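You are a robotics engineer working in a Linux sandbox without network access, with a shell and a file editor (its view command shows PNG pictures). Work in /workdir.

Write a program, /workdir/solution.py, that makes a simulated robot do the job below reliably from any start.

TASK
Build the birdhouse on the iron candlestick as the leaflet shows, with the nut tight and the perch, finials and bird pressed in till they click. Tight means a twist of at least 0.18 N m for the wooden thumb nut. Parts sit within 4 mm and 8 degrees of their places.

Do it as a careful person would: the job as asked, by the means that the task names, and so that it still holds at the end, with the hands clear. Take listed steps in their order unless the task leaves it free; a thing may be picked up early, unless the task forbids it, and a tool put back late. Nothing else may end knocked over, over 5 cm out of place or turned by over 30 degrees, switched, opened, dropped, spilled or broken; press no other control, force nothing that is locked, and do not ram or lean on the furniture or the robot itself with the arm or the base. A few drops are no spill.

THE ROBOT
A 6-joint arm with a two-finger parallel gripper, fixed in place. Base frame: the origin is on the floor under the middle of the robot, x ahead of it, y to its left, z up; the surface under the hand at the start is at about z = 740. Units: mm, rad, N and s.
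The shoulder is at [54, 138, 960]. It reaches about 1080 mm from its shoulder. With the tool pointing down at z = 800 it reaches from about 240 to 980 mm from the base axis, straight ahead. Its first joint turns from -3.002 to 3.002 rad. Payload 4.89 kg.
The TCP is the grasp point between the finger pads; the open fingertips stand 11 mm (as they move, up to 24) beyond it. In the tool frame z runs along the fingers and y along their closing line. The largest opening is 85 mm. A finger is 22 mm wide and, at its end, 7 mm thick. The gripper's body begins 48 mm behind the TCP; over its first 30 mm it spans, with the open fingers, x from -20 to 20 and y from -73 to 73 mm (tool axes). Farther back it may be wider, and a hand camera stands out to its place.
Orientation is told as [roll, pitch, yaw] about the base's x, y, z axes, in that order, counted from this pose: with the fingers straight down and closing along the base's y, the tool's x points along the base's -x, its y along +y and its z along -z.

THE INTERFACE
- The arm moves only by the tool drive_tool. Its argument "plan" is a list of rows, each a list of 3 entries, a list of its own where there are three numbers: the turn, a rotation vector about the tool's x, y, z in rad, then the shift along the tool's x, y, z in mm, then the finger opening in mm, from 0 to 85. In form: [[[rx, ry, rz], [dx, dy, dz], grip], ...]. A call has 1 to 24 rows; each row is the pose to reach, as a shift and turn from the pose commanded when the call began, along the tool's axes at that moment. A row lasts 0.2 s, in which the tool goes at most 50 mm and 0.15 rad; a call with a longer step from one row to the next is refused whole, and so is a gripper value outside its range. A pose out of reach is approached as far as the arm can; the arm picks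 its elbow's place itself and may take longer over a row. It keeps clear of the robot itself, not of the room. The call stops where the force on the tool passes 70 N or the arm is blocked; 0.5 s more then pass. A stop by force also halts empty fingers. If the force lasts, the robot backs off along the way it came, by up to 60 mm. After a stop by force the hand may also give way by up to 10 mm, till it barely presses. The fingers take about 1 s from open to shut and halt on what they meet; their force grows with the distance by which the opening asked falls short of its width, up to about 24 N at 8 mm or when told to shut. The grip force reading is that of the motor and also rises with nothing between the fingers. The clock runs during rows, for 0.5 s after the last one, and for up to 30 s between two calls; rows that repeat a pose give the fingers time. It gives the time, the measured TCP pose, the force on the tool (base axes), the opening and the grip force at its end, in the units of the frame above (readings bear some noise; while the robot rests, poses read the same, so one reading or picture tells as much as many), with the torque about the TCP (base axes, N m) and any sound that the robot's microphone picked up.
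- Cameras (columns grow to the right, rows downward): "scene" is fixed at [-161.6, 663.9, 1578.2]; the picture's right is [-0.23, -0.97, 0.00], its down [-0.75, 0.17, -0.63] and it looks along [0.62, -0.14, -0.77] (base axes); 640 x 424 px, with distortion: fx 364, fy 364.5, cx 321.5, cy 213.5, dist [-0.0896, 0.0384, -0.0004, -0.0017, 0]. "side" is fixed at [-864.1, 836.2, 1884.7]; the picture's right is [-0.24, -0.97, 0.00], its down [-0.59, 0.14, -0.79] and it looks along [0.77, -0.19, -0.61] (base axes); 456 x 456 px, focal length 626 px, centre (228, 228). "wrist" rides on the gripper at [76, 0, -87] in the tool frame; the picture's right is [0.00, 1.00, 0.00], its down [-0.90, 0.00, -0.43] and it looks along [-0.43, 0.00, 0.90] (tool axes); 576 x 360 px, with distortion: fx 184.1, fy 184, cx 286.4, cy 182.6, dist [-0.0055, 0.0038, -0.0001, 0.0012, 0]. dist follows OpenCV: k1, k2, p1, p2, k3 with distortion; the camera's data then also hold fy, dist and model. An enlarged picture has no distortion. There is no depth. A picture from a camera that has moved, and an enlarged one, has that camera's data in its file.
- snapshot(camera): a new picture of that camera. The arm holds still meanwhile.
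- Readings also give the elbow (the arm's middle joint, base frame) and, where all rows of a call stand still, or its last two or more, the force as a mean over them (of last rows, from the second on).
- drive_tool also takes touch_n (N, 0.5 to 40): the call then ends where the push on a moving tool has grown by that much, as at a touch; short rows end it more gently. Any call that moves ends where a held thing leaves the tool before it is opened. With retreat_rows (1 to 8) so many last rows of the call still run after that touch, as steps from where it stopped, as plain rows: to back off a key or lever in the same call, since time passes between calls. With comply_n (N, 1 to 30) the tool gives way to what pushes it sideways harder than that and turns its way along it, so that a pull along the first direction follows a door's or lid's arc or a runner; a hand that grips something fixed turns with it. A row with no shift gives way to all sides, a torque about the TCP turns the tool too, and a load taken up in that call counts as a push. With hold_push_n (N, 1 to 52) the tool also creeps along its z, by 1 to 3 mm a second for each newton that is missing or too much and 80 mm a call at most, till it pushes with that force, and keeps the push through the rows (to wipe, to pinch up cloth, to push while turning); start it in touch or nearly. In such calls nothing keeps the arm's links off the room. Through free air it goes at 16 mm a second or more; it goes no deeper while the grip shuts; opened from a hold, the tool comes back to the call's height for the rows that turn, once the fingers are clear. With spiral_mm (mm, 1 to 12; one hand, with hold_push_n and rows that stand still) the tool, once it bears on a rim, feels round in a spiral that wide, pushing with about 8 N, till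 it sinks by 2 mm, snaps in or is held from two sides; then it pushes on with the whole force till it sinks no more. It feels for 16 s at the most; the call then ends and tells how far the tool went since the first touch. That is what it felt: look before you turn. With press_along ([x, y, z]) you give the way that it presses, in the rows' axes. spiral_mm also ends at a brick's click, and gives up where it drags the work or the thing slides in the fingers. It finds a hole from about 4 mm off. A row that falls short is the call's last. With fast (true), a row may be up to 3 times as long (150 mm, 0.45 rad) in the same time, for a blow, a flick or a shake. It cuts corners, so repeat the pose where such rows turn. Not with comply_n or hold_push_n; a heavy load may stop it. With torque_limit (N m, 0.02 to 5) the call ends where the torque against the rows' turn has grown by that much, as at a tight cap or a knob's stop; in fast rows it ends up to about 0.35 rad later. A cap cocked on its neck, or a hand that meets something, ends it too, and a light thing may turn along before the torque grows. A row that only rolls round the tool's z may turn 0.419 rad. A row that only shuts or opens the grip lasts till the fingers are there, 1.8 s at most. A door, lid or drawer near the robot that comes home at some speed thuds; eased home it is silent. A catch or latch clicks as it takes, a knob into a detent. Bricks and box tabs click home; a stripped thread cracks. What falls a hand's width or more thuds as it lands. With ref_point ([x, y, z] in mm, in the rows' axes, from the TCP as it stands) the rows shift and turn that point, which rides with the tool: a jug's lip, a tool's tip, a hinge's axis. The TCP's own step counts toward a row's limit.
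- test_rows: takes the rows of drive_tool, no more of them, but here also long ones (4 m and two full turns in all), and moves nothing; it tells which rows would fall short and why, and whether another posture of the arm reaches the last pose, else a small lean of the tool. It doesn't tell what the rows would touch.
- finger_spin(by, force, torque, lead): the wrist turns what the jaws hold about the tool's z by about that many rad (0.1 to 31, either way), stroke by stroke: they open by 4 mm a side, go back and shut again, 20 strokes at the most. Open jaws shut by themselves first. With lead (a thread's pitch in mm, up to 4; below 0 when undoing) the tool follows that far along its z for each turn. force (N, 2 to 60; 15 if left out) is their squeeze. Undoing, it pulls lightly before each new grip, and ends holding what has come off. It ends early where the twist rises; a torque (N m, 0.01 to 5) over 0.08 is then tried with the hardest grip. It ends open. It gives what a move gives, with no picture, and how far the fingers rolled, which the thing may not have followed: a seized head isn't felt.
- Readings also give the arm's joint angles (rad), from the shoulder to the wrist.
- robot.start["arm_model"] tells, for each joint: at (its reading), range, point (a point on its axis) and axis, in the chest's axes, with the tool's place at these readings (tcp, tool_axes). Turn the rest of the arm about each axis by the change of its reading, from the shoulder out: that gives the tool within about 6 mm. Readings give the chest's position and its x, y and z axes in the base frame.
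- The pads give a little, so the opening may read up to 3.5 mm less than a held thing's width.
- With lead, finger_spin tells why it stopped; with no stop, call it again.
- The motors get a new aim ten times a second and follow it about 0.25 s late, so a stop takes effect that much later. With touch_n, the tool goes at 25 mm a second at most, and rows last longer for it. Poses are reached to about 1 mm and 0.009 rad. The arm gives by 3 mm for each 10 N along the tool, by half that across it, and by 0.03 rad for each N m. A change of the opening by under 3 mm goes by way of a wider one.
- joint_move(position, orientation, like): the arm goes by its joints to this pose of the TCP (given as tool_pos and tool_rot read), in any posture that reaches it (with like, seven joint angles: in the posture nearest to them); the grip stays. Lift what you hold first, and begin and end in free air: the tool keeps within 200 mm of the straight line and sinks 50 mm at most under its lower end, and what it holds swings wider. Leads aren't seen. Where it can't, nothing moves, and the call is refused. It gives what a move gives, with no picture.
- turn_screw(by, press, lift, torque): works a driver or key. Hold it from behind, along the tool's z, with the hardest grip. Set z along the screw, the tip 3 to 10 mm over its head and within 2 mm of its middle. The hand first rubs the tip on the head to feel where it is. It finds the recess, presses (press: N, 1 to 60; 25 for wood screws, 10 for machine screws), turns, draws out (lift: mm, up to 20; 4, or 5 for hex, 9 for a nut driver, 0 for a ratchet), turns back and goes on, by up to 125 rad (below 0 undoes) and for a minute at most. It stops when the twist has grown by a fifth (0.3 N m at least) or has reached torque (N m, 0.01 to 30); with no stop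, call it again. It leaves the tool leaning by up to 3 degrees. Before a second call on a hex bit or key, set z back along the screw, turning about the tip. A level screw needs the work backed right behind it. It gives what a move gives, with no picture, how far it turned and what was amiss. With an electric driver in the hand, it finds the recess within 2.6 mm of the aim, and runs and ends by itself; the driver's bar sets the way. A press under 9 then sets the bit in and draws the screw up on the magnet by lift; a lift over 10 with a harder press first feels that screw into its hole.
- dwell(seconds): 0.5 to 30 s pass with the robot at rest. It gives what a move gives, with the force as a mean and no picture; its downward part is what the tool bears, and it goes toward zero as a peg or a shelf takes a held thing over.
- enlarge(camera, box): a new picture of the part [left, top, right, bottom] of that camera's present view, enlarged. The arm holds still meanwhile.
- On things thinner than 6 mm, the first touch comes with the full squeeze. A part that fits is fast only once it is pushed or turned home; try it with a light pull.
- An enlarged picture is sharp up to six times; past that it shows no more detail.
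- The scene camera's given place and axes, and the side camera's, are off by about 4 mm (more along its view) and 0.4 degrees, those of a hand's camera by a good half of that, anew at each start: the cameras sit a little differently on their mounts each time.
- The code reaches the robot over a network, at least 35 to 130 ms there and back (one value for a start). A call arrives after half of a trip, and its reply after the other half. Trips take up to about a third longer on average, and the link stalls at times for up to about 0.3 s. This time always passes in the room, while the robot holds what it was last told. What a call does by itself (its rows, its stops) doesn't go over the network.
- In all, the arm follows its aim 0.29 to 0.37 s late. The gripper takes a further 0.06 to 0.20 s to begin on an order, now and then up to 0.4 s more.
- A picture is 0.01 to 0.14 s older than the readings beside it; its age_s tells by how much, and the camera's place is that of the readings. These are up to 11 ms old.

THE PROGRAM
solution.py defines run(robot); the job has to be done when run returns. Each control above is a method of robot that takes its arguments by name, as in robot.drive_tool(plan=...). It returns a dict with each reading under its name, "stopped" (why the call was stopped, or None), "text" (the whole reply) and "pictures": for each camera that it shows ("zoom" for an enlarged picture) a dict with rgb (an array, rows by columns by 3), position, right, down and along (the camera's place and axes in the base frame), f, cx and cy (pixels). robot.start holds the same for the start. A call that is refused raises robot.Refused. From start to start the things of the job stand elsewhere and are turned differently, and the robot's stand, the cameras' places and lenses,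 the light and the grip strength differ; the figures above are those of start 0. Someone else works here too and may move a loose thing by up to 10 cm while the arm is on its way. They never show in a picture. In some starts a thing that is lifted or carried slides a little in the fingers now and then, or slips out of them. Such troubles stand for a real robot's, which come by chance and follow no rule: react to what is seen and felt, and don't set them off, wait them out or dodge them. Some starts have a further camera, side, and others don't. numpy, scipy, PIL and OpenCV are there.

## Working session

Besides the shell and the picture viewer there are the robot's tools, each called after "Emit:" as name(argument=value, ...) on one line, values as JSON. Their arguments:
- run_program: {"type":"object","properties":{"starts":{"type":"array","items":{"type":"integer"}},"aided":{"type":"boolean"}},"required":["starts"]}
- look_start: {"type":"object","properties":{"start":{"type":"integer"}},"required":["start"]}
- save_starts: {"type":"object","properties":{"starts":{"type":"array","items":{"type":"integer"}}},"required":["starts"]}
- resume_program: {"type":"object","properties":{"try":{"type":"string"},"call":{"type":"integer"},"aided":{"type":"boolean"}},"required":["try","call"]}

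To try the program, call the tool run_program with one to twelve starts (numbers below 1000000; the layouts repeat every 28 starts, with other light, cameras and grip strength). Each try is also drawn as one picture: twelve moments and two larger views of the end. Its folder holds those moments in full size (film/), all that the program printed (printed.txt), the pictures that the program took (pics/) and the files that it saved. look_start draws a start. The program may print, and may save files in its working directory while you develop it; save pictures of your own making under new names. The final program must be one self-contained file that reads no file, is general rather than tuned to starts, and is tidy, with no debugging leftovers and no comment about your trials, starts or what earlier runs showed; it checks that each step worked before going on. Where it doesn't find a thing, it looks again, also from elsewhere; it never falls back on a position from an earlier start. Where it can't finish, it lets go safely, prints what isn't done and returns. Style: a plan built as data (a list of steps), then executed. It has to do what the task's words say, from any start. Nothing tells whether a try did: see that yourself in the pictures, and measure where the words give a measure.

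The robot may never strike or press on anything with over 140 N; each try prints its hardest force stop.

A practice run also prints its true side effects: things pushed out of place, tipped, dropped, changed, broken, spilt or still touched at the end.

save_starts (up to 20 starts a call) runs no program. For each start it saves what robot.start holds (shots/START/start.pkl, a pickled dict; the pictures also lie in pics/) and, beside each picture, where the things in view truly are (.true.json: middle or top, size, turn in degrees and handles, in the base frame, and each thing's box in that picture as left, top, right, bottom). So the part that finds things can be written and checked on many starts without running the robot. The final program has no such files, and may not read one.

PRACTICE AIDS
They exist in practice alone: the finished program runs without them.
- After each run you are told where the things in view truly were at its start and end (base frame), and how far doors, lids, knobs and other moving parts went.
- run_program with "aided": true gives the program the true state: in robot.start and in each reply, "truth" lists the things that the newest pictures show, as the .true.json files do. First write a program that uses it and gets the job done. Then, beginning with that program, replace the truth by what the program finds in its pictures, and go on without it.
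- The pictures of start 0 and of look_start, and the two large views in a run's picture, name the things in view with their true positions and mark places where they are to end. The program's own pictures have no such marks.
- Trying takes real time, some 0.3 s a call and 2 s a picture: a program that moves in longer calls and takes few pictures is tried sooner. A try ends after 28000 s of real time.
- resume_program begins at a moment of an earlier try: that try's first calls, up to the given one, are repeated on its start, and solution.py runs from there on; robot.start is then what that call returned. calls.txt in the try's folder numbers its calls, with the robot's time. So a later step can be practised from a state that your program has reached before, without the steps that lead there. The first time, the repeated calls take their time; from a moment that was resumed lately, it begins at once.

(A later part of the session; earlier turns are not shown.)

```bash
cd /workdir && cat src/e_plan.py
```

```text
# ---------------------------------------------------------------- the plan

@dataclass(eq=False)
class Spot:
    """A place for a part: on which thing (None: the table) and where on it.

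    The part slides in by the depth along its own z, and may lean about its x by the play while it does.
    """
    base: str | None
    pose: Pose
    depth: float = 0.0
    play: float = 0.0


@dataclass(eq=False)
class Step:
    label: str
    shape: Shape
    spot: Spot
    finish: str = "set"


NUT_SPOT = Spot("floor", at(), STUD_Z - SEAT_Z)
PLAN = [
    Step("the floor on the candlestick", FLOOR, Spot("candlestick", at(z=SEAT_Z), 21)),
    Step("the nut", NUT, NUT_SPOT, "screw"),
    Step("the back gable", BACK_GABLE, Spot("floor", at(0, GABLE_Y, 0, 180), 11, 3)),
    Step("the front gable", FRONT_GABLE, Spot("floor", at(0, -GABLE_Y), 11, 3)),
    *[Step("a side wall", WALL, Spot("floor", at(x, 0, 0, 90), 66)) for x in (WALL_X, -WALL_X)],
    Step("the perch", PERCH, Spot("front gable", at(0, -6, PERCH_Z) @ turn("x", 90), 11), "click"),
    *[Step("a picket", PICKET, Spot("floor", at(x, PICKET_Y, -11), 11, 3)) for x in PICKET_XS],
    Step("the roof", ROOF, Spot("floor", at(z=56.4), 16)),
    *[Step("a finial", FINIAL, Spot("roof", at(0, y, RIDGE_Z), 11), "click") for y in (FINIAL_Y, -FINIAL_Y)],
    Step("the bird", BIRD, Spot("roof", at(z=RIDGE_Z), 11), "click"),
]

# Where each part stands in its rack or tray.
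HOMES = {name: Spot(group[0][0], pose, 14 if shape is WALL else 11, 0 if group[0][1] is TRAY else 3)
         for group in GROUPS for name, shape, pose in group[1:]}


# ---------------------------------------------------------------- grasps

@dataclass(eq=False)
class Grasp:
    """The tool's pose in a part's frame, the width held, and how much less it is liked than the best."""
    tool: Pose
    width: float
    cost: float = 0.0
    shallow: bool = False


def pinches(point, beyond, width, tilts=(0,), leans=(0,), yaw=0, cost=0.0):
    """Grasps whose fingertips pass a point of the part by some way, with the hand either way round.

    Untilted, the fingers point down and close along y, turned by the yaw. The hand tilts about the closing line
    and leans across it.
    """
    return [Grasp(at(*point, yaw) @ turn("y", tilt) @ turn("x", lean) @ at(z=fingertip(width) - beyond, yaw=flip) @ DOWN,
                  width, cost + (tilt / 35) ** 2 + abs(lean) / 8)
            for tilt in tilts for lean in leans for flip in (0, 180)]


def edge_pinches(point, thickness, tilts, leans):
    """Grasps on the rim of a board with the hand leaning: so shallow that the board wedges without turning."""
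    grasps = []
    for tilt, lean in itertools.product(tilts, leans):
        a = math.radians(abs(lean))
        depth = thickness * max(0.58, math.tan(a + 0.08))
        middle = np.array(point) + turn("y", tilt) @ (-Z * depth / 2)
        grasps += pinches(middle, (depth * math.cos(a) - thickness * math.sin(a)) / 2,
                          thickness * math.cos(a) + depth * math.sin(a), [tilt], [lean], cost=3 + (lean / 20) ** 2)
    return [replace(grasp, shallow=True) for grasp in grasps]


def low_pinches(point, up, closing, width, tilts=(-58, -45, -32, 32, 45, 58)):
    """Grasps for a part that lies with one of its directions up: the pads reach down to a point and no farther."""
    frame, grasps = Pose(point, np.c_[np.cross(closing, up), closing, up]), []
    for grasp in pinches((0, 0, 0), 0, width, tilts, cost=2):
        corners = grasp.tool @ np.concatenate(pads(width))
        lowest = corners[corners[:, 2] < corners[:, 2].min() + 0.3].mean(0)
        grasps.append(replace(grasp, tool=frame @ grasp.tool.moved(-lowest)))
    return grasps


def both(*angles):
    return sorted({s * a for a in angles for s in (-1, 1)})


GABLE_GRASPS = [
    *pinches((0, 0, 107), 11, 12, both(0, 15, 30, 45)),
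    *[g for s in (-1, 1) for g in pinches((s * 18, 0, 84), 6, 12, (s * 15, s * 30, s * 45), cost=1)],
    *[g for s in (-1, 1) for g in pinches((s * 26, 0, 80), 4, 12, (s * 60, s * 68, s * 76), cost=1)],
    *edge_pinches((0, 0, PEAK_Z), 12, both(0, 20, 40), both(5, 10, 15, 20, 25, 30, 35)),
    *[g for x in (-WALL_X, WALL_X) for g in low_pinches((x, 6.8, 45), Y, X, 23)],
    *low_pinches((0, 4, -10), -Y, X, 50, both(0, 32, 45, 58))]
GRASPS = {
    FLOOR: [*pinches((0, -63.2, 8), 5.5, 40, yaw=90), *pinches((0, -63.2, 8), 2, 40, both(15, 30), yaw=90, cost=1),
            *pinches((0, -63.2, 8), 5.5, 16.5, cost=1)],
    NUT: [*pinches((0, 0, 9), 6, 34), *pinches((0, 0, 9), 1.5, 34, both(35, 45, 55, 125, 135, 145), cost=2)],
    BACK_GABLE: GABLE_GRASPS,
    FRONT_GABLE: GABLE_GRASPS,
    WALL: [*[g for x in (-15, 0, 15) for g in pinches((x, 0, 66), 10, 6, both(0, 12, 24, 36), cost=abs(x) / 20)],
           *edge_pinches((0, 0, 77), 6, [0], both(5, 10, 15, 20, 25)),
           *low_pinches((0, -1.2, 52), Y, X, 70.6)],
    PERCH: [*pinches((0, 0, 33.2), 8, 16, (30, 38, 45)), *low_pinches((-6, 0, 31), X, Y, 16)],
    PICKET: [*pinches((0, 0, 36), 8, 6), *pinches((0, 0, 35), 4, 6, both(15, 25, 35)),
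             *pinches((0, 0, 34), 1.5, 6, both(45, 55)), *pinches((0, 0, 29), 0, 14, both(50, 60), yaw=90),
             *low_pinches((0, -1.2, 32), Y, X, 14), *low_pinches((-4.5, 0, 32), X, Y, 6)],
    ROOF: [*pinches((0, 0, 83), 9, 19, both(0, 15, 30), yaw=90),
           *[g for y in (-35, 35) for g in pinches((0, y, 83), 3, 19, both(45, 58), yaw=90, cost=2)]],
    FINIAL: [*pinches((0, 0, 17), 9, 17, both(0, 12, 24, 36)), *low_pinches((-6.5, 0, 16), X, Y, 17)],
    BIRD: [*pinches((1.7, 0, 20.8), 9, 23, both(0, 15, 30), both(0, 8, 16)),
           *[g for s in (-1, 1) for g in low_pinches((-1.5, -7 * s, 30), s * Y, X, 63)]],
}


@functools.cache
def grasps_of(shape):
    """The grasps of a part at which the hand touches it with the pads alone, the best first."""
    part = Thing("part", shape, Pose())
    return sorted((g for g in GRASPS[shape] if hand_at(g.tool, g.width + 4).gap(part, 1) > 0.5), key=lambda g: g.cost)


# ---------------------------------------------------------------- keeping clear

APPROACH_GAP, RELEASE_GAP, LINK_RADIUS = 16.0, 7.0, 62.0
MISS_COST, SLOT_COST, TABLE_COST = 2.0, 6.0, 14.0


def back_off(tool, distance):
    """The pose that far back along the fingers, drawn in as far as the arm's reach demands."""
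    return drawn_in(tool @ at(z=-distance))


def posture_cost(tool):
    """Prefers a wrist far from its stop, the camera uppermost, and fingers that point away from the robot."""
    if tool.R[2, 2] > 0.2 or not reachable(tool):
        return math.inf
    joints, slack = joints_for(tool)
    return ((joints[5] / 3) ** 4 + max(0, -tool.R[2, 0]) + max(0, 1 - slack / 12)
            + 0.5 * math.hypot(*tool.R[:2, 2]) - 0.5 * tool.R[:, 2] @ outward(tool.p))


@dataclass
class Stance:
    """How a part stands in a spot while it is held: how it leans, and which of its like sides is which."""
    cost: float
    lean: Pose = None
    same: Pose = None


@dataclass
class Move:
    """With which grasp and stance to pick a part up, and where to take it."""
    cost: float
    grasp: Grasp = None
    stance: Stance = None
    spot: Spot = None


class Scene:
    """Where the things on the table are, and how the hand can move among them."""

    def __init__(self, table):
        self.table, self.things, self.spots, self.area = table, {}, dict(HOMES), None
        self.misses = collections.Counter()

    def others(self, *things):
        names = {thing.name for thing in things if thing}
        return [t for t in self.things.values() if t.name not in names]

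    def carrier(self, thing):
        spot = self.spots.get(thing.name)
        return self.carrier(self.things[spot.base]) if spot and spot.base else thing

    def group(self, thing):
        """All that stands together with a thing, the carrier first."""
        carrier = self.carrier(thing)
        return [carrier] + [t for t in self.others(carrier) if self.carrier(t) is carrier]

    def space(self, things, motion, far):
        """The room, up to far, that things would have among the rest of the kit after a motion."""
        return min((thing.moved(motion).gap(other, far) for thing in things for other in self.others(*things)
                    if other.shape is not LEAFLET), default=far)

    def pose_of(self, spot):
        return self.things[spot.base].pose @ spot.pose if spot.base else spot.pose

    def way_out(self, spot, lean):
        return (self.pose_of(spot) @ lean).R[:, 2] if spot.depth else Z

    def free_place(self, part):
        """The roomiest point of the table amid the kit that the hand reaches with ease."""
        corners = np.concatenate([t.pose @ t.shape.points[::5] for t in self.others(part)])[:, :2]
        points = np.random.default_rng(0).dirichlet(np.full(len(self.area), 0.3), 600) @ self.area
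        return np.r_[max(points, key=lambda p: np.linalg.norm(corners - p, axis=1).min()
                         - max(0, abs(polar(p)[0] - 620) - 80)), self.table]

    def room(self, tool, opening, obstacles, far, load=None):
        """The least room, up to far, round the hand, the arm's wrist and a load: (shape, pose in the hand)."""
        bodies = [hand_at(tool, opening)] + ([Thing("load", load[0], tool @ load[1])] if load else [])
        links = arm_at(joints_for(tool)[0])[1]
        gaps = [far, links[:, 2].min() - self.table - LINK_RADIUS]
        gaps += [body.corners()[:, 2].min() - self.table for body in bodies]
        for thing in obstacles:
            gaps += [body.gap(thing, far) for body in bodies]
            gaps.append(thing.shape.distance(thing.pose.inverse() @ links, far + LINK_RADIUS) - LINK_RADIUS)
        return min(gaps)

    def crowding(self, part, out, tool, width, opening, least):
        """How cramped it is to come to a part, grasp it and draw it out, or the reverse."""
        if not reachable(tool.moved(out)):
            return math.inf
        others, room = self.others(part), 6.0
        for pose, size, obstacles in ((tool, width, others), (tool, opening, others), (tool.moved(out), width, others),
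                                      (back_off(tool, 20), opening, [part, *others])):
            room = self.room(pose, size, obstacles, room)
            if room < least:
                return math.inf
        return (6 - room) / 3

    def stance(self, part, spot, grasp, gap, least=1.5):
        """The best way for a part to stand in a spot with the hand on it."""
        pose, ways = self.pose_of(spot), []
        for lean in both(0, 0 if grasp.shallow else spot.play):
            for same in SYMMETRIES[part.shape]:
                tool = pose @ turn("x", lean) @ same @ grasp.tool
                askew = spot is NUT_SPOT and (tool.R[2, 2] > -0.998 or math.dist(tool.p[:2], pose.p[:2]) > 2.5)
                ways.append(Stance(math.inf if askew else posture_cost(tool) + abs(lean) / 5, turn("x", lean), same))
        best = Stance(math.inf)
        for way in sorted(ways, key=lambda w: w.cost):
            if way.cost < best.cost - 0.1:
                standing = Thing(part.name, part.shape, pose @ way.lean @ way.same)
                way.cost += self.crowding(standing, self.way_out(spot, way.lean) * (spot.depth + 4),
                                          standing.pose @ grasp.tool, grasp.width, min(85, grasp.width + gap), least)
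                best = min(best, way, key=lambda w: w.cost)
        return best

    def stations(self, part):
        """Vacant spots where a part can stand while the hand changes its grasp: slots first, then the table."""
        kinds = {FRONT_GABLE, BACK_GABLE} if part.shape in (FRONT_GABLE, BACK_GABLE) else {part.shape}
        spots = [HOMES[name] for group in GROUPS for name, shape, _ in group[1:] if shape in kinds]
        if len(kinds) > 1:
            spots += [step.spot for step in PLAN if step.shape in kinds]
            spots += [replace(spot, pose=spot.pose @ at(yaw=180)) for spot in spots]
        spots = [s for s in spots if all(math.dist(t.pose.p, self.pose_of(s).p) > 10 for t in self.others(part))]
        if len(kinds) > 1 or part.name not in HOMES:
            place = self.free_place(part)
            spots += [Spot(None, at(*place, yaw) @ rest) for rest in rests(part.shape) for yaw in range(0, 360, 45)]
        return spots

    def source(self, part):
        """The spot that a part is in, just as it stands."""
        return replace(self.spots.get(part.name) or Spot(None, None), base=None, pose=part.pose)

    def next_move(self, part, goal):
        """The first move of the cheapest chain that takes a part to its goal, by way of stations if need be."""
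        stance = functools.cache(functools.partial(self.stance, part))

        def best_move(here, there, limit):
            best = Move(limit)
            for grasp in itertools.takewhile(lambda g: g.cost < best.cost - 0.1, grasps_of(part.shape)):
                pick = stance(here, grasp, APPROACH_GAP)
                cost = grasp.cost + pick.cost + MISS_COST * self.misses[part.name, grasp]
                if cost < best.cost:
                    cost += stance(there, grasp, RELEASE_GAP).cost
                    best = min(best, Move(cost, grasp, pick, there), key=lambda move: move.cost)
            return best

        reached, waiting = {self.source(part): (0.0, None)}, [goal, *self.stations(part)]
        while reached:
            here = min(reached, key=lambda spot: reached[spot][0])
            total, first = reached.pop(here)
            if here is goal:
                return first
            waiting = [spot for spot in waiting if spot is not here]
            for there in waiting:
                base = total + (0 if there is goal else SLOT_COST if there.base else TABLE_COST)
                move = best_move(here, there, min(reached.get(s, [math.inf])[0] for s in (there, goal)) - base)
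                if move.grasp:
                    reached[there] = (base + move.cost, first or move)
        return None

    def route(self, start, goal, opening, obstacles, load):
        """The lowest way from one tool pose to another that keeps well clear: up, across and down."""
        ends = [(pose, self.room(pose, opening, obstacles, 25, load)) for pose in (start, goal)]
        best = (-math.inf, None)
        for height in max(start.p[2], goal.p[2]) + np.arange(0, 330, 30):
            up, down = rise(start, height), [goal, *rise(goal, height)][::-1]
            legs, spare = [up, swing((up or [start])[-1], down[0]), down[1:]], 0.0
            for pose in itertools.chain(*legs):
                wanted = min(25, *(room - 1 + 0.2 * np.linalg.norm(pose.p - end.p) for end, room in ends))
                spare = min(spare, self.room(pose, opening, obstacles, wanted, load) - wanted)
                if spare < best[0]:
                    break
            best = max(best, (spare, legs), key=lambda b: b[0])
            if spare > -0.1:
                break
        if best[0] < -12:
            raise Trouble("there is no clear way for the hand")
        return best[1]
```

```bash
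cd /workdir && head -c 29000 src/f_build.py
```

```text
# ---------------------------------------------------------------- building

SURE, FAIR, FAINT = 0.52, 0.38, 0.25
OVERVIEWS = ((0, 750), (0, 600), (18, 700), (-18, 700), (10, 880), (-10, 880))
SCANS = ((0, -10, 0), (50, -20, 0), (-50, -20, 0), (0, -10, 45), (0, -10, -45), (0, 15, 0))
NUDGES = ((0, 0), (0, 1.6), (0, -1.6), (1.6, 0), (-1.6, 0))
GABLE_LEANS = (4.5, 6.5, 2.5)
ATTEMPTS = 20


class Builder:
    def __init__(self, robot):
        self.robot, self.arm, self.scene = robot, Arm(robot), Scene(TABLE_Z)
        self.held, self.grasp, self.snug, self.lost, self.built, self.drawn = None, None, 0.0, None, {}, set()
        eye, along = self.arm.fixed.p, self.arm.fixed.R[:, 2]
        self.bearing = polar(eye + along * (TABLE_Z - eye[2]) / along[2])[1]

    # -- going about

    def load(self):
        return self.held and (self.held.shape, self.grasp.tool.inverse())

    def go(self, poses, stride, **options):
        """Follows the poses, minding the part in the hand. Returns whether the hand was stopped."""
        stopped = self.arm.follow(poses, stride, **options)
        self.mind_part()
        return bool(stopped)

    def mind_part(self):
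        if self.held:
            self.held.pose = self.arm.tool @ self.grasp.tool.inverse()
            if self.arm.opening < 1.5 or "left the tool" in (self.arm.reply["stopped"] or ""):
                self.held, self.lost = None, self.held
                raise Trouble(f"the {self.lost.name} slipped out")

    def obstacles(self):
        return self.scene.others(self.held, self.lost)

    def is_clear(self, tool, room):
        return reachable(tool) and self.scene.room(tool, self.arm.grip, self.obstacles(), room, self.load()) >= room

    def travel(self, goal):
        opening = max(self.arm.opening, self.arm.grip)
        for leg in self.scene.route(self.arm.aim, goal, opening, self.obstacles(), self.load()):
            if leg and self.go(leg, 30 if self.held else 45):
                raise Trouble("the hand was stopped on its way")

    # -- finding things

    def look(self, things, margin=12.0):
        self.arm.rest()
        self.mind_part()
        return self.arm.look(np.concatenate([t.corners() for t in things]), margin)

    def table_point(self, radius, aside=0.0):
        return at(*SHOULDER[:2], self.scene.table, self.bearing + aside) @ (X * radius)

    def overview(self, aside, radius):
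        self.travel(viewpoint(self.table_point(radius, aside), 660, self.bearing + aside, -20, 15))
        self.arm.rest()
        return self.arm.panorama()

    def scans(self, middle, radius):
        """Views of a round patch of the table, each from elsewhere."""
        patch = Thing("patch", Shape([lathe((radius, 0), (radius, 30))]), at(*middle[:2], self.scene.table))
        for yaw, tilt, aside in SCANS:
            pose = drawn_in(viewpoint(patch.pose.p, 200 + radius, polar(middle)[1] + yaw, tilt, 20, aside))
            for pose in (p for p in (pose, *rise(pose, pose.p[2] + 150)) if self.is_clear(p, 30)):
                self.travel(pose)
                yield self.look([patch], 0)
                break

    def match(self, things, views, spread, reach, start=Pose(), frame=None):
        """Fits things to views from a first guess at their motion. Returns how well they fit, and the motion."""
        others, frame = self.scene.others(self.lost, *things), start @ (frame or things[0].pose)
        motion, quality = fit([t.moved(start) for t in things], views, others, frame, spread, reach)
        if things != [self.held]:
            fitted = [t.moved(motion @ start) for t in things]
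            quality *= math.sqrt(np.mean([view.coloured(fitted, others) for view in views]))
        return quality, motion @ start

    def adopt(self, things, matches, least=FAIR):
        """Moves the things as the best of the matches says, if that is good enough."""
        score, motion = max(matches, key=lambda m: m[0], default=(0, None))
        if score >= least:
            for thing in things:
                thing.pose = motion @ thing.pose
        return score >= least

    def search(self, things, view, region, spread=ON_TABLE, least=FAIR):
        """Looks for things about where they were, and all over a round region of the table."""
        trials = [Pose(), *[Pose(at(yaw=a) @ (6 * X)) for a in range(0, 360, 60)],
                  *guesses(view, things, self.scene.others(self.lost, *things), region)]
        matches = [self.match(things, [view], spread, 5, trial) for trial in trials]
        return self.adopt(things, [m for m in matches if m[0] >= least and self.scene.space(things, m[1], 1) > -4], least)

    def survey(self):
        """Finds the kit on the table."""
        missing = [[Thing(name, shape, at(z=TABLE_Z) @ pose) for name, shape, pose in group] for group in GROUPS]
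        for aside, radius in OVERVIEWS:
            view = self.overview(aside, radius)
            for group in list(missing):
                region, least = (self.table_point(800), 520), FAIR
                if group[0].shape is LEAFLET and "wall rack" in self.scene.things:
                    region, least = (self.scene.things["wall rack"].pose.p + 150 * outward(region[0]), 250), FAINT
                if self.search(group, view, region, ROUGHLY_ON_TABLE, least):
                    self.scene.things.update({t.name: t for t in group})
                    missing.remove(group)
            if not missing:
                self.scene.area = np.array([t.middle()[:2] for t in self.scene.others() if t.shape is not LEAFLET])
                return view
        raise Trouble("could not find the " + ", ".join(group[0].name for group in missing))

    def calibrate(self, overview):
        """Learns the table's height and how the cameras sit, from several views of the floor and one of the kit."""
        arm, scene, floor = self.arm, self.scene, self.scene.things["floor"]
        kit, views = [t for t in scene.others() if t.shape is not LEAFLET], []
        far = arm.look(np.concatenate([t.corners() for t in kit]), 10, "scene")
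        for yaw, tilt, aside in (-70, 0, -20), (0, -28, 0), (0, 0, 25), (70, 0, 20):
            self.travel(viewpoint(floor.middle(), 270, polar(floor.pose.p)[1] + yaw, tilt, 10, aside))
            views.append(self.look([floor], 20))
        correction, floor.pose = calibrate(floor, views, arm.look(arm.fingers().corners(), 8), arm.fingers())
        arm.mount, overview.camera = arm.mount @ correction, overview.camera @ correction
        scene.table = (floor.pose @ (-12 * Z))[2]
        for group in GROUPS[1:]:
            things = [scene.things[name] for name, _, _ in group]
            level = at(*things[0].pose.p[:2], scene.table, things[0].pose.yaw())
            for thing, (_, _, pose) in zip(things, group):
                thing.pose = level @ pose
            self.adopt(things, [self.match(things, [overview], ON_TABLE, 7)])
        motion, _ = fit(kit, [far], [], arm.fixed, (4, 4, 6, 0.5, 0.5, 0.5), 20)
        arm.fixed = motion.inverse() @ arm.fixed

    def locate(self, thing, reach=8):
        """Makes sure of where a thing and all that stands with it are. Returns whether they are where they were."""
        things, before = self.scene.group(thing), thing.pose
        frame = Pose(things[0].middle())
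        view, region = self.look(things, 20), (frame.p, things[0].shape.radius + 120)
        if not (self.adopt(things, [self.match(things, [view], ON_TABLE, reach, frame=frame)], SURE)
                or self.search(things, view, region)):
            if not any(self.search(things, view, region) for view in self.scans(*region)):
                raise Trouble(f"the {things[0].name} is not to be found")
            return False
        return misplacement(thing, before)[0] < 12

    def shown_from(self, tool, things, camera="wrist"):
        """How much of the things' edges a camera would see past the hand and its load."""
        view, load = self.arm.preview(tool, camera), self.held.moved(tool @ self.arm.tool.inverse())
        return sum(t.shape.weight[view.shown(t, [*self.obstacles(), load])].sum() for t in things)

    def lookout(self, things, tool):
        """A clear pose above a tool pose, or near it, from which the things show."""
        poses = [drawn_in(tool.moved(Z * up)) for up in (45, 90)]
        poses += [drawn_in(tool.moved(at(yaw=a) @ (aside, 0, up))) for aside, up in ((100, 45), (160, 90))
                  for a in range(0, 360, 45)]
        best = (0, tool)
        for pose in (p for p in poses if self.is_clear(p, 15)):
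            best = max(best, (self.shown_from(pose, things) if things else math.inf, pose), key=lambda b: b[0])
            if best[0] > 200:
                break
        return best[1]

    # -- minding the part in the hand

    def show_pose(self, lift):
        """A clear pose, lifted by so much, in which the fixed camera sees the part from the side of a finger."""
        tool, eye, poses = self.arm.aim, self.arm.fixed.p, []
        point = tool.p + Z * lift - outward(tool.p) * max(0, polar(tool.p)[0] - 760)
        ray = (eye - point) / np.linalg.norm(eye - point)
        facing = at(*point, math.degrees(math.atan2(ray[1], ray[0])))
        for yaw, lean in itertools.product(range(-180, 180, 20), (0, 20)):
            pose = about(facing, turn("y", -lean)) @ Pose(point, turn("z", yaw).R @ tool.R)
            poses.append((abs(yaw) / 900 + lean / 200 - abs(pose.R[:, 1] @ ray), pose))
        for _, pose in sorted(poses, key=lambda p: p[0]):
            links = arm_at(joints_for(pose)[0])[1] - point
            hidden = (np.linalg.norm(np.cross(links, ray), axis=1) < LINK_RADIUS + 50) & (links @ ray > 0)
            if not hidden.any() and self.is_clear(pose, 20):
                part = self.held.moved(pose @ self.arm.tool.inverse())
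                if self.shown_from(pose, [part], "scene") > 0.3 * part.shape.radius:
                    return pose
        return None

    def examine(self):
        """Finds how the part sits in the fingers, from the hand's camera and the fixed one together."""
        arm, part = self.arm, self.held
        for pose in filter(None, map(self.show_pose, (50, 70, 90, 140))):
            self.travel(pose)
            near, fingers, frame = self.look([part], 15), arm.fingers(), arm.tool @ at(z=15)
            far = arm.look(np.r_[part.corners(), fingers.corners()], 15, "scene")
            motion, _ = fit([fingers], [far], [part], arm.tool, (1.5, 1.5, 1.5, 0.1, 0.1, 0.1), 2.5)
            far.camera = motion.inverse() @ far.camera
            spread = (4, 1, 4, 6 if self.grasp.shallow else 1.5, 8, 3)
            matches = [self.match([part], [near, far], spread, 3, frame=frame)]
            if matches[0][0] < SURE + 0.2:
                slides = [turn("y", a) @ at(x, 0, z) for a in both(0, 12, 24) for x, z in ((0, 0), (0, 7), (7, 0), (-7, 0))]
                slides += [turn("x", a) for a in both(5, 10, 16) if self.grasp.shallow]
                matches += [self.match([part], [near, far], spread, 5, about(frame, slide), frame) for slide in slides]
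            if self.adopt([part], matches, SURE):
                self.grasp = replace(self.grasp, tool=part.pose.inverse() @ arm.tool)
                self.snug = self.snugness(near)
                return
        raise Trouble(f"the {part.name} cannot be made out in the fingers")

    def snugness(self, view):
        """How well the view bears out that the part sits in the fingers as it did."""
        return self.match([self.held], [view], (0.3, 0.3, 0.3, 0.7, 0.7, 0.7), 1.2, frame=self.arm.tool @ at(z=15))[0]

    def has_slid(self):
        """Looks whether the part still sits in the fingers as it did, and examines it if that is in doubt."""
        score, before = self.snugness(self.look([self.held], 15)), self.grasp.tool
        if score > 0.8 * self.snug:
            return False
        self.examine()
        if misplacement(self.held, self.arm.tool @ before.inverse())[0] < 1.5:
            self.snug = min(self.snug, score)
        return True

    # -- handling parts

    def draw_nearer(self, rack):
        """Slides a rack a little towards the robot, with the fingertips pressed on its top."""
        arm, scene, group = self.arm, self.scene, self.scene.group(rack)
        side = -np.sign(rack.pose.R[:, 1] @ outward(rack.pose.p))
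        touches = low_pinches((0, 10 * side, rack.shape.high[2]), Z, X, 1, both(35, 45, 55))
        for length, touch in itertools.product((42, 30, 18), sorted(touches, key=lambda t: posture_cost(rack.pose @ t.tool))):
            way, tool = rack.pose.R[:, 1] * side * length, rack.pose @ touch.tool
            if (posture_cost(tool) < math.inf and scene.space(group, Pose(way), 5) >= 5
                    and scene.room(tool, 1, scene.others(rack), 3) >= 3
                    and scene.room(tool.moved(way), 1, scene.others(*group), 5) >= 5):
                break
        else:
            return
        arm.grip = 0
        self.travel(back_off(tool.moved(Z * 8), 65))
        if not self.locate(rack):
            raise Trouble(f"the {rack.name} has been moved")
        tool = rack.pose @ touch.tool
        self.go([back_off(tool.moved(Z * 6), 40), tool.moved(Z * 6)], 12)
        self.go([tool.moved(-Z * 4)], 2, touch_n=4)
        self.go([arm.aim.moved(way)], 4, hold_push_n=10, press_along=(-tool.R[2]).tolist())
        for thing in group:
            thing.pose = thing.pose.moved(way)
        self.drawn.add(rack.name)
        self.go([arm.aim.moved(Z * 8), back_off(arm.aim.moved(Z * 8), 65)], 12)
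        self.locate(rack)

    def pick(self, part, move):
        """Grasps a part and draws it out of its spot."""
        arm, grasp, stance = self.arm, move.grasp, move.stance
        opening = arm.grip = min(85, grasp.width + APPROACH_GAP)

        def tool():
            return part.pose @ stance.lean @ stance.same @ grasp.tool

        self.travel(back_off(tool(), 65))
        planned = tool()
        if not self.locate(part) or (planned.inverse() @ tool()).angle() > 8:
            raise Trouble(f"the {part.name} has been moved")
        self.go([back_off(tool(), 40), back_off(tool(), 18)], 20)
        planned, blocked = tool(), self.go([tool()], 5, touch_n=6)
        if not blocked:
            level = at(*part.pose.p, part.pose.yaw())
            match = self.match([part], [self.look([part])], (1.5, 1.5, 0.3, 2, 1, 1.5), 3, frame=level)
            blocked = not self.adopt([part], [match]) or math.dist(tool().p, planned.p) > 5
        for _ in range(3):
            if not blocked and math.dist(tool().p, arm.tool.p) > 1:
                self.go([tool()], 5)
        if not blocked:
            arm.set_grip(0)
        if blocked or not -4.5 < arm.opening - grasp.width < 2.5:
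            self.scene.misses[part.name, grasp] += 1
            self.withdraw(opening)
            self.lost = part
            raise Trouble(f"the {part.name} could not be grasped")
        source, offset = self.scene.source(part), (tool().inverse() @ arm.tool).p * (1, 0, 1)
        self.held, self.grasp = part, replace(grasp, tool=stance.same @ grasp.tool @ Pose(offset))
        self.scene.spots.pop(part.name, None)
        out = arm.aim.moved(self.scene.way_out(source, stance.lean) * (source.depth + 4))
        self.go([out, drawn_in(out.moved(Z * 8))], 6)
        self.examine()

    def withdraw(self, opening, distance=60):
        self.held = None
        self.arm.set_grip(min(85, opening))
        self.go([back_off(self.arm.aim, d) for d in (20, distance)], 15)

    def line_up(self, spots):
        """Carries the part to just before the first of the spots that suits the grasp as it is.

        Returns that spot, the part's pose in it and the way out of it.
        """
        scene, part = self.scene, self.held

        def choose():
            for spot in itertools.chain(spots, scene.stations(part)):
                stance = scene.stance(part, spot, self.grasp, RELEASE_GAP, 0.3)
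                if stance.lean:
                    goal = scene.pose_of(spot) @ stance.lean @ stance.same
                    out = scene.way_out(spot, stance.lean)
                    return spot, goal, out, drawn_in((goal @ self.grasp.tool).moved(out * (spot.depth + 14)))
            raise Trouble(f"the {part.name} sits askew in the fingers")

        for _ in range(6):
            spot, goal, out, hover = choose()
            base = scene.things.get(spot.base)
            if base:
                self.travel(self.lookout(scene.group(base), hover))
                if not self.locate(base, 6) or math.dist(choose()[3].p, hover.p) > 30:
                    continue
                hover = choose()[3]
            self.travel(hover)
            if self.has_slid():
                continue
            if base and self.shown_from(hover, scene.group(base)) > 100:
                self.refine(base)
            if math.dist(choose()[3].p, hover.p) < 8:
                return choose()[:3]
        raise Trouble(f"the {part.name} could not be lined up")

    def refine(self, base):
        """Corrects the pose of what a part is about to go into; a gable or the roof has some play of its own."""
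        things = self.scene.group(base)
        view = self.look(things)
        self.adopt(things, [self.match(things, [view], (2, 2, 0.3, 0.1, 0.1, 1), 3)], SURE)
        if base.shape in (FRONT_GABLE, ROOF):
            self.adopt([base], [self.match([base], [self.look([base])], (1, 1, 0.3, 1.5, 0.5, 1), 2)], SURE)

    def set(self, spot, goal, out, short=0.0):
        """Slides the part into its spot by touch, or to a little short of that; where it catches, tries aside."""
        def left():
            return (self.held.pose.p - goal.p) @ out

        for nudge in NUDGES:
            self.go([(goal @ at(*nudge) @ self.grasp.tool).moved(out * (spot.depth + 3))], 8)
            before, touched = math.inf, False
            while short + 2 < left() < before - 0.5:
                before, way = left(), left() - short if short else left() + 5
                touched = self.go([self.arm.aim.moved(-out * way)], 2 if way < 35 else 4, touch_n=6)
            if left() <= short + 2 and (touched or short):
                return
            self.go([self.arm.aim.moved(out * (spot.depth + 4 - left()))], 6)
            if not touched:
                break
        self.go([drawn_in(self.arm.aim.moved(out * 10))], 10)
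        raise Trouble(f"the {self.held.name} does not go in")

    def screw(self, spot, goal, out):
        """Sets the nut on the stud and spins it tight."""
        tool = (goal @ self.grasp.tool).moved(out * spot.depth)
        self.go([tool.moved(out * 4)], 8)
        self.go([tool.moved(-out * 4)], 2, touch_n=4)
        nut, self.held = self.held, None
        for _ in range(5):
            self.arm.spin(by=31, force=15, torque=0.25, lead=1.25)
            if self.arm.reply["stopped"]:
                break
        if "torque" not in (self.arm.reply["stopped"] or ""):
            self.lost = nut
            self.withdraw(self.arm.opening)
            raise Trouble("the nut does not come tight")

    def click(self, spot, goal, out):
        """Sets a peg in its hole and presses till it clicks. A gable leans back as it is pressed: the peg goes along."""
        arm, base = self.arm, self.scene.things[spot.base]
        level = base.shape is FRONT_GABLE

        def leaning(degrees):
            return about(base.pose @ at(y=6), turn("x", math.degrees(math.asin(out[2])) - degrees)) if level else Pose()

        def presses_home(lean, start):
            for depth in np.arange(0, 7.5 if level else 12, 1.2):
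                self.go([leaning(lean) @ start.moved(-out * depth)], 2)
                if "snap" in arm.heard or "click" in arm.heard:
                    return True
                if arm.force @ out > (5 if level else 20):
                    return False

        arm.heard = ""
        self.set(spot, goal, out, 2.5)
        start = arm.aim
        if any(presses_home(lean, start) for lean in GABLE_LEANS):
            if level:
                self.go([leaning(0) @ goal @ self.grasp.tool], 2)
            return
        self.go([start, start.moved(out * (spot.depth + 12))], 4)
        raise Trouble(f"the {self.held.name} does not click")

    def check(self, part, spot):
        """Looks whether the part sits in its spot."""
        goal = part.pose = self.scene.pose_of(spot)
        spread = (0.7, 0.7, 3, 0.1, 0.1, 0.1) if part.shape is NUT else (2, 2, 1, 2, 2, 2)
        seen = self.adopt([part], [self.match([part], [self.look([part])], spread, 3)], SURE)
        shift, angle = misplacement(part, goal)
        return seen and shift < 3.5 and angle < 7

    def recover(self, spots):
        raise Trouble(f"the {self.lost.name} is lost")

    def do(self, step):
        scene = self.scene
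        if step.shape is FLOOR:
            self.face_robot(scene.things[step.spot.base])
        part = min((t for t in scene.others(*self.built.values()) if t.shape is step.shape),
                   key=lambda t: polar(t.pose.p)[0])
        spots, fastened, last = [], step.finish == "set", None
        for _ in range(ATTEMPTS):
            try:
                if self.lost:
                    self.recover([step.spot, *scene.stations(part)])
                if fastened and scene.spots.get(part.name) is step.spot:
                    self.built[step] = part
                    return
                if not self.held:
                    move, rack = scene.next_move(part, step.spot), scene.carrier(part)
                    if (not move or move.grasp.shallow) and rack.shape in (GABLE_RACK, WALL_RACK) and rack.name not in self.drawn:
                        self.draw_nearer(rack)
                        move = scene.next_move(part, step.spot)
                    if not move:
                        raise Trouble(f"the hand cannot get at the {part.name}")
                    spots, fastened = [move.spot, move.spot], step.finish == "set"
                    self.pick(part, move)
                else:
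                    spots = spots[1:]
                    self.examine()
                spot, goal, out = self.line_up([*spots[:1], step.spot] if spots else [])
                getattr(self, step.finish if spot is step.spot else "set")(spot, goal, out)
                fastened = fastened or spot is step.spot
                self.withdraw(max(self.arm.grip, self.arm.opening + RELEASE_GAP))
                if self.check(part, spot):
                    scene.spots[part.name] = spot
                else:
                    self.lost = part
            except Trouble as trouble:
                last = trouble
        raise last or Trouble(f"the {part.name} could not be put in place")

    def face_robot(self, candlestick):
        """Of the four ways that the house can sit on the square boss, chooses the one with its front to the robot."""
        candlestick.pose = max((candlestick.pose @ at(yaw=a) for a in (0, 90, 180, 270)),
                               key=lambda pose: pose.R[:, 1] @ outward(pose.p))


def run(robot):
    builder = Builder(robot)
    builder.calibrate(builder.survey())
    for step in PLAN:
        builder.do(step)
    builder.go(rise(builder.arm.aim, builder.arm.aim.p[2] + 80), 30)
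```

```bash
cd /workdir && cat dev/harness.py dev/log.py dev/off.py dev/res.py dev/x2.py mk.sh; cat dev/q4.py; ls runs; ls runs/022_start5 | head -100
```

```text
# ---- dev harness
import pickle as _pk, os as _os, time as _time
np.set_printoptions(precision=2, suppress=True, linewidth=170)
Pose.__repr__ = lambda s: f"<{s.p} {Rotation.from_matrix(s.R).as_euler('xyz', degrees=True)}>"
_N = [0]
def overlay(view, things, others=(), s=1.5, colour=(0, 255, 255)):
    im = cv2.resize(view.rgb[..., ::-1], None, fx=s, fy=s, interpolation=cv2.INTER_CUBIC)
    for t in things:
        for uv in view.project(t.pose @ t.shape.points[view.shown(t, [*others, *things])]):
            cv2.circle(im, tuple(np.round(((uv + .5) * s - .5) * 16).astype(int)), 14, colour, -1, cv2.LINE_AA, 4)
    return im
def show(view, things, others=(), tag=''):
    _N[0] += 1
    cv2.imwrite(f'v{_N[0]:03d}_{tag.replace(" ", "_")}.jpg', overlay(view, things, others), [1, 88])
def say(arm, tag=''):
    r = arm.reply
    extra = {k: v for k, v in r.items() if k not in ('stopped', 'time_s', 'tool_pos', 'tool_rot', 'force', 'torque', 'grip_width', 'gripper_force', 'joint angles', 'elbow', 'chest position', 'chest axes', 'text', 'pictures', 'truth', 'arm_model') and not k.startswith(('joints allow', 'stopped in'))}
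    print(tag, '| t', r['time_s'], arm.tool @ DOWN.inverse(), 'F', arm.force, 'T', r.get('torque'), 'w', arm.opening, 'gf', r.get('gripper_force'), 'stop', (r['stopped'] or '')[:75], extra or '')
def scene_view(arm, point, size=250, cam='scene'):
    c = arm.robot.start['pictures'][cam] if cam in arm.robot.start['pictures'] else None
    U, _, V = np.linalg.svd(np.array([c['right'], c['down'], c['along']], float).T); P = Pose(c['position'], U @ V)
    l = P.inverse() @ np.asarray(point, float); uv = l[:2] / l[2]
    if 'dist' in c: r2 = uv @ uv; uv = uv * (1 + c['dist'][0] * r2 + c['dist'][1] * r2 * r2)
    uv = uv * c['f'] + [c['cx'], c['cy']]; wh = np.array(c['rgb'].shape[1::-1], float); h = wh / 2 * min(1, max(1 / 6, size * c['f'] / l[2] / wh[1]))
    uv = np.clip(uv, h, wh - h)
    p = arm.robot.enlarge(camera=cam, box=[float(v) for v in np.r_[uv - h, uv + h]])['pictures']['zoom']
    U, _, V = np.linalg.svd(np.array([p['right'], p['down'], p['along']], float).T)
    return View(p['rgb'], p['f'], (p['cx'] - .5, p['cy'] - .5), Pose(p['position'], U @ V), Thing('none', NUT, at()))
def seeds(start):
    """group poses from the saved truth of a layout"""
    import json, glob
    T = {}
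    for f in glob.glob(f'/workdir/shots/{start % 28}/pics/*.true.json'):
        for t in json.load(open(f))['things']: T[(t['name'], tuple(t['centre']))] = t
    T = list(T.values()); z = 740.4
    def all_(n): return [t for t in T if n in t['name']]
    def P(t): return at(*t['centre'][:2], z, t['yaw'])
    def mean(ts): return at(*np.mean([t['centre'][:2] for t in ts], 0), z, ts[0]['yaw'])
    G = {'floor': P(all_('floor')[0]) @ at(0, 22), 'candlestick': P(all_('candle')[0]), 'nut': P(all_('nut')[0]), 'roof': P(all_('roof')[0]),
         'gable rack': mean(all_('gable')) @ at(0, -2.5), 'wall rack': mean(all_('wall')), 'picket rack': mean(all_('picket'))}
    if all_('perch'): G['tray'] = P(all_('perch')[0]) @ at(24, 40)
    return {n: Thing(n, s, G[g[0][0]] @ p) for g in GROUPS if g[0][0] in G for n, s, p in g}
def which(robot):
    """layout number, from the truth of an aided run"""
    c = [t for t in robot.start['truth'] if 'candle' in t['name'] or 'roof' in t['name'] or 'floor' in t['name']][0]
    n = 'candlestick' if 'candle' in c['name'] else 'roof' if 'roof' in c['name'] else 'floor'
    return min(range(14), key=lambda s: np.linalg.norm(seeds(s)[n].middle()[:2] - c['centre'][:2]) + abs(seeds(s)[n].pose.yaw() - c['yaw']))
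def dump(out, name='views.pkl'):
    _pk.dump({k: [(v.rgb, v.focal, v.centre, (v.camera.p, v.camera.R), (v.hand.pose.p, v.hand.pose.R)) for v in vs] for k, vs in out.items()}, open(name, 'wb'))


# ---- dev logging
import traceback as _tb, sys as _sys
_LOG = open('log.txt', 'w'); _CALLS = [0]; _T0 = _time.time()
def log(*a): print(*a, file=_LOG, flush=True)
class Spy:
    def __init__(s, r): s.r, s.start, s.Refused = r, r.start, r.Refused
    def __getattr__(s, n):
        def call(**k):
            d = getattr(s.r, n)(**k); _CALLS[0] += 1
            if n not in ('enlarge', 'dwell') or d.get('heard'):
                o = {a: b for a, b in k.items() if a != 'plan'}
                log(f"    #{_CALLS[0]} t{d['time_s']} {n[:5]} {len(k.get('plan', []))} {o or ''} p{d['tool_pos']} F{d['force']} w{d['grip_width']}", (d['stopped'] or '')[:60], d.get('heard') or '', d['text'][-330:] if 'spiral_mm' in k else '')
            return d
        return call
def _pp(P): return ' '.join('%.1f' % v for v in P.p) + ' / ' + ' '.join('%.1f' % v for v in np.degrees(P.rotvec()))
def _wrap(cls, name, before=None, after=None):
    f = getattr(cls, name)
    def g(self, *a, **k):
        c = before(self, *a, **k) if before else None
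        try: r = f(self, *a, **k)
        except Trouble as e:
            if not getattr(e, 'told', 0): e.told = 1; log('  !!', name, type(e).__name__, e); print(f'#{_CALLS[0]}', name, type(e).__name__, e)
            raise
        if after: after(self, r, c, *a, **k)
        return r
    setattr(cls, name, g)
_LAST = {}
def _m(self, r, c, things, views, *a, **k): _LAST['views'] = views
_wrap(Builder, 'match', after=_m)
def _ab(self, things, matches, least=FAIR): return things[0].pose
def _aa(self, r, c, things, matches, least=FAIR):
    for v in _LAST.get('views', []):
        if v.rgb.shape[1] < 1000: show(v, things, self.scene.others(*things), _sys._getframe(2).f_code.co_name + '_' + things[0].name + ('' if r else '_FAIL'))
    log(f'  v{_N[0]} {_sys._getframe(2).f_code.co_name} {things[0].name}', 'ok' if r else 'FAIL', ' '.join('%.2f' % m[0] for m in matches[:1] + sorted(matches[1:], key=lambda m: -m[0])[:4]), '|', _pp(c.inverse() @ things[0].pose))
_wrap(Builder, 'adopt', _ab, _aa)
_VIEWS = []
def _la(self, r, c, *a, **k):
    _pk.dump((r.rgb, r.focal, r.centre, (r.camera.p, r.camera.R), (r.hand.pose.p, r.hand.pose.R), self.arm.opening, _state(self)), open(f'w{_CALLS[0]:04d}.pkl', 'wb'))
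def _state(b):
    t = lambda P: (P.p, P.R)
    return dict(W={n: t(x.pose) for n, x in b.scene.things.items()}, spots={n: s and (s.base, t(s.pose), s.depth, s.play) for n, s in b.scene.spots.items()}, table=b.scene.table, mount=t(b.arm.mount), aim=t(b.arm.aim), grip=b.arm.grip,
                held=b.held and b.held.name, lost=b.lost and b.lost.name, grasp=b.grasp and (t(b.grasp.tool), b.grasp.width, b.grasp.cost, b.grasp.shallow), snug=b.snug, drawn=b.drawn, fixed=t(b.arm.fixed), built={PLAN.index(s): x.name for s, x in b.built.items()}, bearing=b.bearing, area=b.scene.area)
def restore(b, st):
    shapes = {n: s for g in GROUPS for n, s, p in g}
    b.scene.things = {n: Thing(n, shapes[n], Pose(*p)) for n, p in st['W'].items()}
    b.scene.spots = {n: Spot(s[0], Pose(*s[1]), *s[2:]) for n, s in st['spots'].items() if s}
    b.scene.table, b.arm.mount, b.arm.aim, b.arm.grip, b.bearing, b.scene.area = st['table'], Pose(*st['mount']), Pose(*st['aim']), st['grip'], st['bearing'], st['area']
    T = b.scene.things
    b.snug, b.drawn = st.get('snug', 0.5), st.get('drawn', set())
    if 'fixed' in st: b.arm.fixed = Pose(*st['fixed'])
    b.held, b.lost, b.grasp, b.built = T.get(st['held']), T.get(st['lost']), st['grasp'] and Grasp(Pose(*st['grasp'][0]), *st['grasp'][1:]), {PLAN[i]: T[n] for i, n in st['built'].items()}
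_wrap(Builder, 'look', after=_la); _wrap(Builder, 'overview', after=_la)
def _sv(self, r, c): cv2.imwrite('survey.jpg', overlay(r, self.scene.others(), s=1)[::-1, ::-1])
_wrap(Builder, 'survey', after=_sv)
_wrap(Builder, 'calibrate', after=lambda self, r, c, *a: log('  mount', _pp(CAMERA_MOUNT.inverse() @ self.arm.mount), 'table %.1f' % self.scene.table, 'fixed', _pp(_LAST['fixed'].inverse() @ self.arm.fixed)))
def _pb(self, part, move):
    z, y = (part.pose @ move.stance.same @ move.grasp.tool).R[:, 2], (part.pose @ move.stance.same @ move.grasp.tool).R[:, 1]
    log(f'PICK {part.name} -> {move.spot.base} cost {move.cost:.1f} off {math.degrees(math.acos(-z[2])):.0f} lean {math.degrees(math.asin(y[2])):.0f} w{move.grasp.width:.0f} play {move.stance.lean.angle():.0f} real {_time.time() - _T0:.0f}')
_wrap(Builder, 'pick', _pb)
for _n in ('screw', 'travel', 'examine', 'locate', 'recover'): _wrap(Builder, _n)
_wrap(Builder, 'draw_nearer', before=lambda self, rack: (log('DRAW', rack.name), rack.pose)[1], after=lambda self, r, c, rack: log('  drawn', _pp(c.inverse() @ rack.pose)))
_wrap(Builder, 'snugness', after=lambda self, r, c, view: log('  snug %.2f of %.2f' % (r, self.snug)))
def _sl(self, r, c, points, margin=12.0, camera='wrist'):
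    if camera == 'scene': _pk.dump((r.rgb, r.focal, r.centre, (r.camera.p, r.camera.R), (r.hand.pose.p, r.hand.pose.R), self.opening, _state(_B[0])), open(f's{_CALLS[0]:04d}.pkl', 'wb'))
_B = []
_wrap(Builder, '__init__', after=lambda self, *a: (_B.clear(), _B.append(self), _LAST.update(fixed=self.arm.fixed)))
_wrap(Arm, 'look', after=_sl)
_wrap(Builder, 'line_up', after=lambda self, r, c, *a: log('  lined up for', r[0].base))
_wrap(Builder, 'check', after=lambda self, r, c, part, spot: log('  check', r, '%.1f %.1f' % misplacement(part, self.scene.pose_of(spot))))
for _n in ('set', 'click'): _wrap(Builder, _n, after=lambda self, r, c, spot, goal, *a: log('  left', _pp(goal.inverse() @ self.held.pose)))
_go = Builder.go
def _g(self, *a, **k):
    try: return _go(self, *a, **k)
    except Trouble as e:
        _pk.dump(_state(self), open(f'drop_{_CALLS[0]}.pkl', 'wb')); raise
Builder.go = _g
def _db(self, step): _pk.dump(_state(self), open(f'step{PLAN.index(step):02d}_{_CALLS[0]}.pkl', 'wb')); log('STEP', PLAN.index(step), 'call', _CALLS[0])
_wrap(Builder, 'do', _db)
_run = run
def run(robot):
    try: _run(Spy(robot))
    except Trouble as e: print('GAVE UP', e)
    except Exception: print(_tb.format_exc()[-700:])
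    print('calls', _CALLS[0], 'real %.0f' % (_time.time() - _T0))
import glob,sys,pickle
sys.path.insert(0,'/workdir')
for f in sorted(glob.glob('/workdir/src/*.py'))+['/workdir/dev/harness.py']: exec(compile(open(f).read(),f,'exec'))
from mont import mont
def load(path):
    D=pickle.load(open(path,'rb'))
    return {k:[View(r,f,c,Pose(*cam),hand_at(Pose(*h),85)) for r,f,c,cam,h in vs] for k,vs in D.items()}
def old(p):
    T=Pose(*p['tool']); return View(p['rgb'],p['f'],(p['cx']-.5,p['cy']-.5),T@CAMERA_MOUNT,hand_at(T,p['w']))

class _B: pass
SHAPES = {n: s for g in GROUPS for n, s, p in g}
def load_w(path):
    rgb, f, c, cam, h, opening, st = pickle.load(open(path, 'rb'))
    view = View(rgb, f, c, Pose(*cam), hand_at(Pose(*h), opening))
    things = {n: Thing(n, SHAPES[n], Pose(*p)) for n, p in st['W'].items()}
    return view, things, st
def scene_of(st):
    sc = Scene(st['table']); sc.things = {n: Thing(n, SHAPES[n], Pose(*p)) for n, p in st['W'].items()}
    sc.spots = {n: s and Spot(s[0], Pose(*s[1]), *s[2:]) for n, s in st['spots'].items()}
    return sc


# ---- resume helper
def resumed(robot, trial, state):
    start = int(trial.split('start')[1])
    st = _pk.load(open(f'/workdir/runs/{trial}/{state}', 'rb'))
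    st = st[-1] if isinstance(st, tuple) else st
    pics = _pk.load(open(f'/workdir/shots/{start}/start.pkl', 'rb'))['pictures'] if _os.path.exists(f'/workdir/shots/{start}') else _pk.load(open(f'/workdir/runs/{trial}/pics.pkl', 'rb'))
    spy = Spy(robot); spy.start = dict(robot.start, pictures=pics)
    b = Builder(spy); restore(b, st)
    b.arm.aim = b.arm.tool
    if b.held: b.held.pose = b.arm.tool @ b.grasp.tool.inverse()
    return b
def run(robot):
    try: experiment(robot)
    except Trouble as e: print('GAVE UP', e)
    except Exception: print(_tb.format_exc()[-900:])
    print('calls', _CALLS[0], 'real %.0f' % (_time.time() - _T0))
def run(robot):
    try: experiment(Spy(robot))
    except Trouble as e: print('GAVE UP', e)
    except Exception: print(_tb.format_exc()[-900:])
    print('calls', _CALLS[0], 'real %.0f' % (_time.time() - _T0))
def experiment(robot):
    b = Builder(robot); b.calibrate(b.survey()); sc = b.scene; arm = b.arm
    _pk.dump(_state(b), open(f'step00_{_CALLS[0]}.pkl', 'wb'))
    b.face_robot(sc.things['candlestick'])
    rng = np.random.default_rng(int(sc.things['roof'].pose.p[0]))
    for name in ('picket 1', 'perch', 'wall 1', 'finial 1', 'picket 4', 'bird', 'back gable', 'nut'):
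        part = sc.things[name]
        home = HOMES.get(name) or Spot(None, part.pose)
        try:
            move = sc.next_move(part, home)
            if name == 'back gable' and (not move or move.grasp.shallow):
                b.draw_nearer(sc.things['gable rack']); move = sc.next_move(part, home)
            b.pick(part, move)
            if name in ('picket 1', 'wall 1', 'perch', 'bird'):
                spot, goal, out = b.line_up([home]); b.set(spot, goal, out, 2.5 if name in ('perch', 'bird') else 0)
                b.go([arm.aim.moved(Z * 16)], 8)
            b.go(rise(arm.aim, arm.aim.p[2] + rng.uniform(15, 110)), 30)
            arm.set_grip(arm.opening + 20); b.lost, b.held = part, None
        except Trouble as e:
            if b.held: arm.set_grip(arm.opening + 20); b.lost, b.held = part, None
        if b.lost:
            arm.set_grip(85); log('DROP', name, 'z %.0f' % (part.corners()[:, 2].min() - sc.table)); calls = []
            for view in itertools.islice(b.scans(part.middle(), 150), 3): calls.append(_CALLS[0])
            log('SCANS', name, *calls)
            b.lost = None; del sc.things[name]; sc.spots.pop(name, None)
    b.travel(viewpoint(b.table_point(750), 660, b.bearing, -20, 15))
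#!/bin/sh
cd /workdir; cat src/*.py dev/harness.py dev/log.py "$@" > solution.py && python3 -m py_compile solution.py
exec(open('dev/off.py').read())
for run in sys.argv[1:]:
    s=int(run.split('start')[1]); T=seeds(s)
    f=sorted(glob.glob(f'runs/{run}/step00*'))[0]; st=pickle.load(open(f,'rb'))
    m=CAMERA_MOUNT.inverse()@Pose(*st['mount'])
    print(run,'mount',m.p,np.degrees(m.rotvec()),'table %.1f'%st['table'])
    print('   ',' '.join(f"{n[:6]} {(Pose(*st['W'][n])@T[n].shape.middle-T[n].middle())[:2].round(1)}" for n in ('floor','candlestick','nut','roof','gable rack','wall rack','picket rack','tray') if n in T))
    for f in sorted(glob.glob(f'runs/{run}/step0[1-4]*')):
        st=pickle.load(open(f,'rb')); print('      cand',(Pose(*st['W']['candlestick']).p-T['candlestick'].pose.p).round(1),end='')
    print()
002_start1
003_start0
004_start0
005_start0
006_start0
007_start0
008_start0
009_start0
010_start0
011_start0
012_start0
013_start0
014_start0
015_start0
016_start0
016_start1
016_start2
016_start3
016_start4
016_start5
017_start1
017_start10
017_start7
018_start1
018_start2
018_start3
019_start1
019_start2
019_start3
019_start5
019_start6
019_start7
019_start8
019_start9
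020_start2
021_start2
022_start3
022_start5
022_start6
022_start7
calls.txt
film
film.png
log.txt
pics
printed.txt
s0010.pkl
s0047.pkl
s0107.pkl
s0149.pkl
s0196.pkl
s0228.pkl
s0259.pkl
s0316.pkl
s0346.pkl
solution.py
step00_28.pkl
survey.jpg
v001_locate_picket_rack.jpg
v002_pick_picket_1.jpg
v003_examine_picket_1.jpg
v004_examine_picket_1.jpg
v005_locate_picket_rack.jpg
v006_refine_picket_rack.jpg
v007_locate_tray.jpg
v008_pick_perch.jpg
v009_examine_perch.jpg
v010_examine_perch.jpg
v011_locate_tray.jpg
v012_locate_wall_rack.jpg
v013_pick_wall_1.jpg
v014_examine_wall_1.jpg
v015_examine_wall_1.jpg
v016_locate_wall_rack.jpg
v017_refine_wall_rack.jpg
v018_locate_tray.jpg
v019_pick_finial_1.jpg
v020_examine_finial_1.jpg
v021_examine_finial_1.jpg
v022_locate_picket_rack.jpg
v023_pick_picket_4.jpg
v024_examine_picket_4.jpg
v025_examine_picket_4.jpg
v026_locate_tray.jpg
v027_pick_bird.jpg
v028_examine_bird.jpg
v029_examine_bird.jpg
v030_locate_tray.jpg
v031_refine_tray.jpg
v032_locate_gable_rack.jpg
v033_pick_back_gable.jpg
v034_examine_back_gable.jpg
v035_examine_back_gable.jpg
v036_locate_nut.jpg
v037_pick_nut.jpg
v038_examine_nut.jpg
v039_examine_nut.jpg
w0009.pkl
w0014.pkl
w0018.pkl
w0022.pkl
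w0027.pkl
w0035.pkl
w0039.pkl
w0046.pkl
w0051.pkl
w0055.pkl
w0057.pkl
w0080.pkl
w0084.pkl
w0088.pkl
w0092.pkl
w0096.pkl
w0106.pkl
w0112.pkl
w0116.pkl
w0127.pkl
w0131.pkl
w0134.pkl
w0138.pkl
w0142.pkl
w0148.pkl
w0154.pkl
w0158.pkl
w0160.pkl
w0170.pkl
w0174.pkl
w0178.pkl
w0182.pkl
w0186.pkl
w0195.pkl
w0203.pkl
w0207.pkl
w0210.pkl
w0214.pkl
w0218.pkl
w0227.pkl
w0235.pkl
w0239.pkl
w0242.pkl
```

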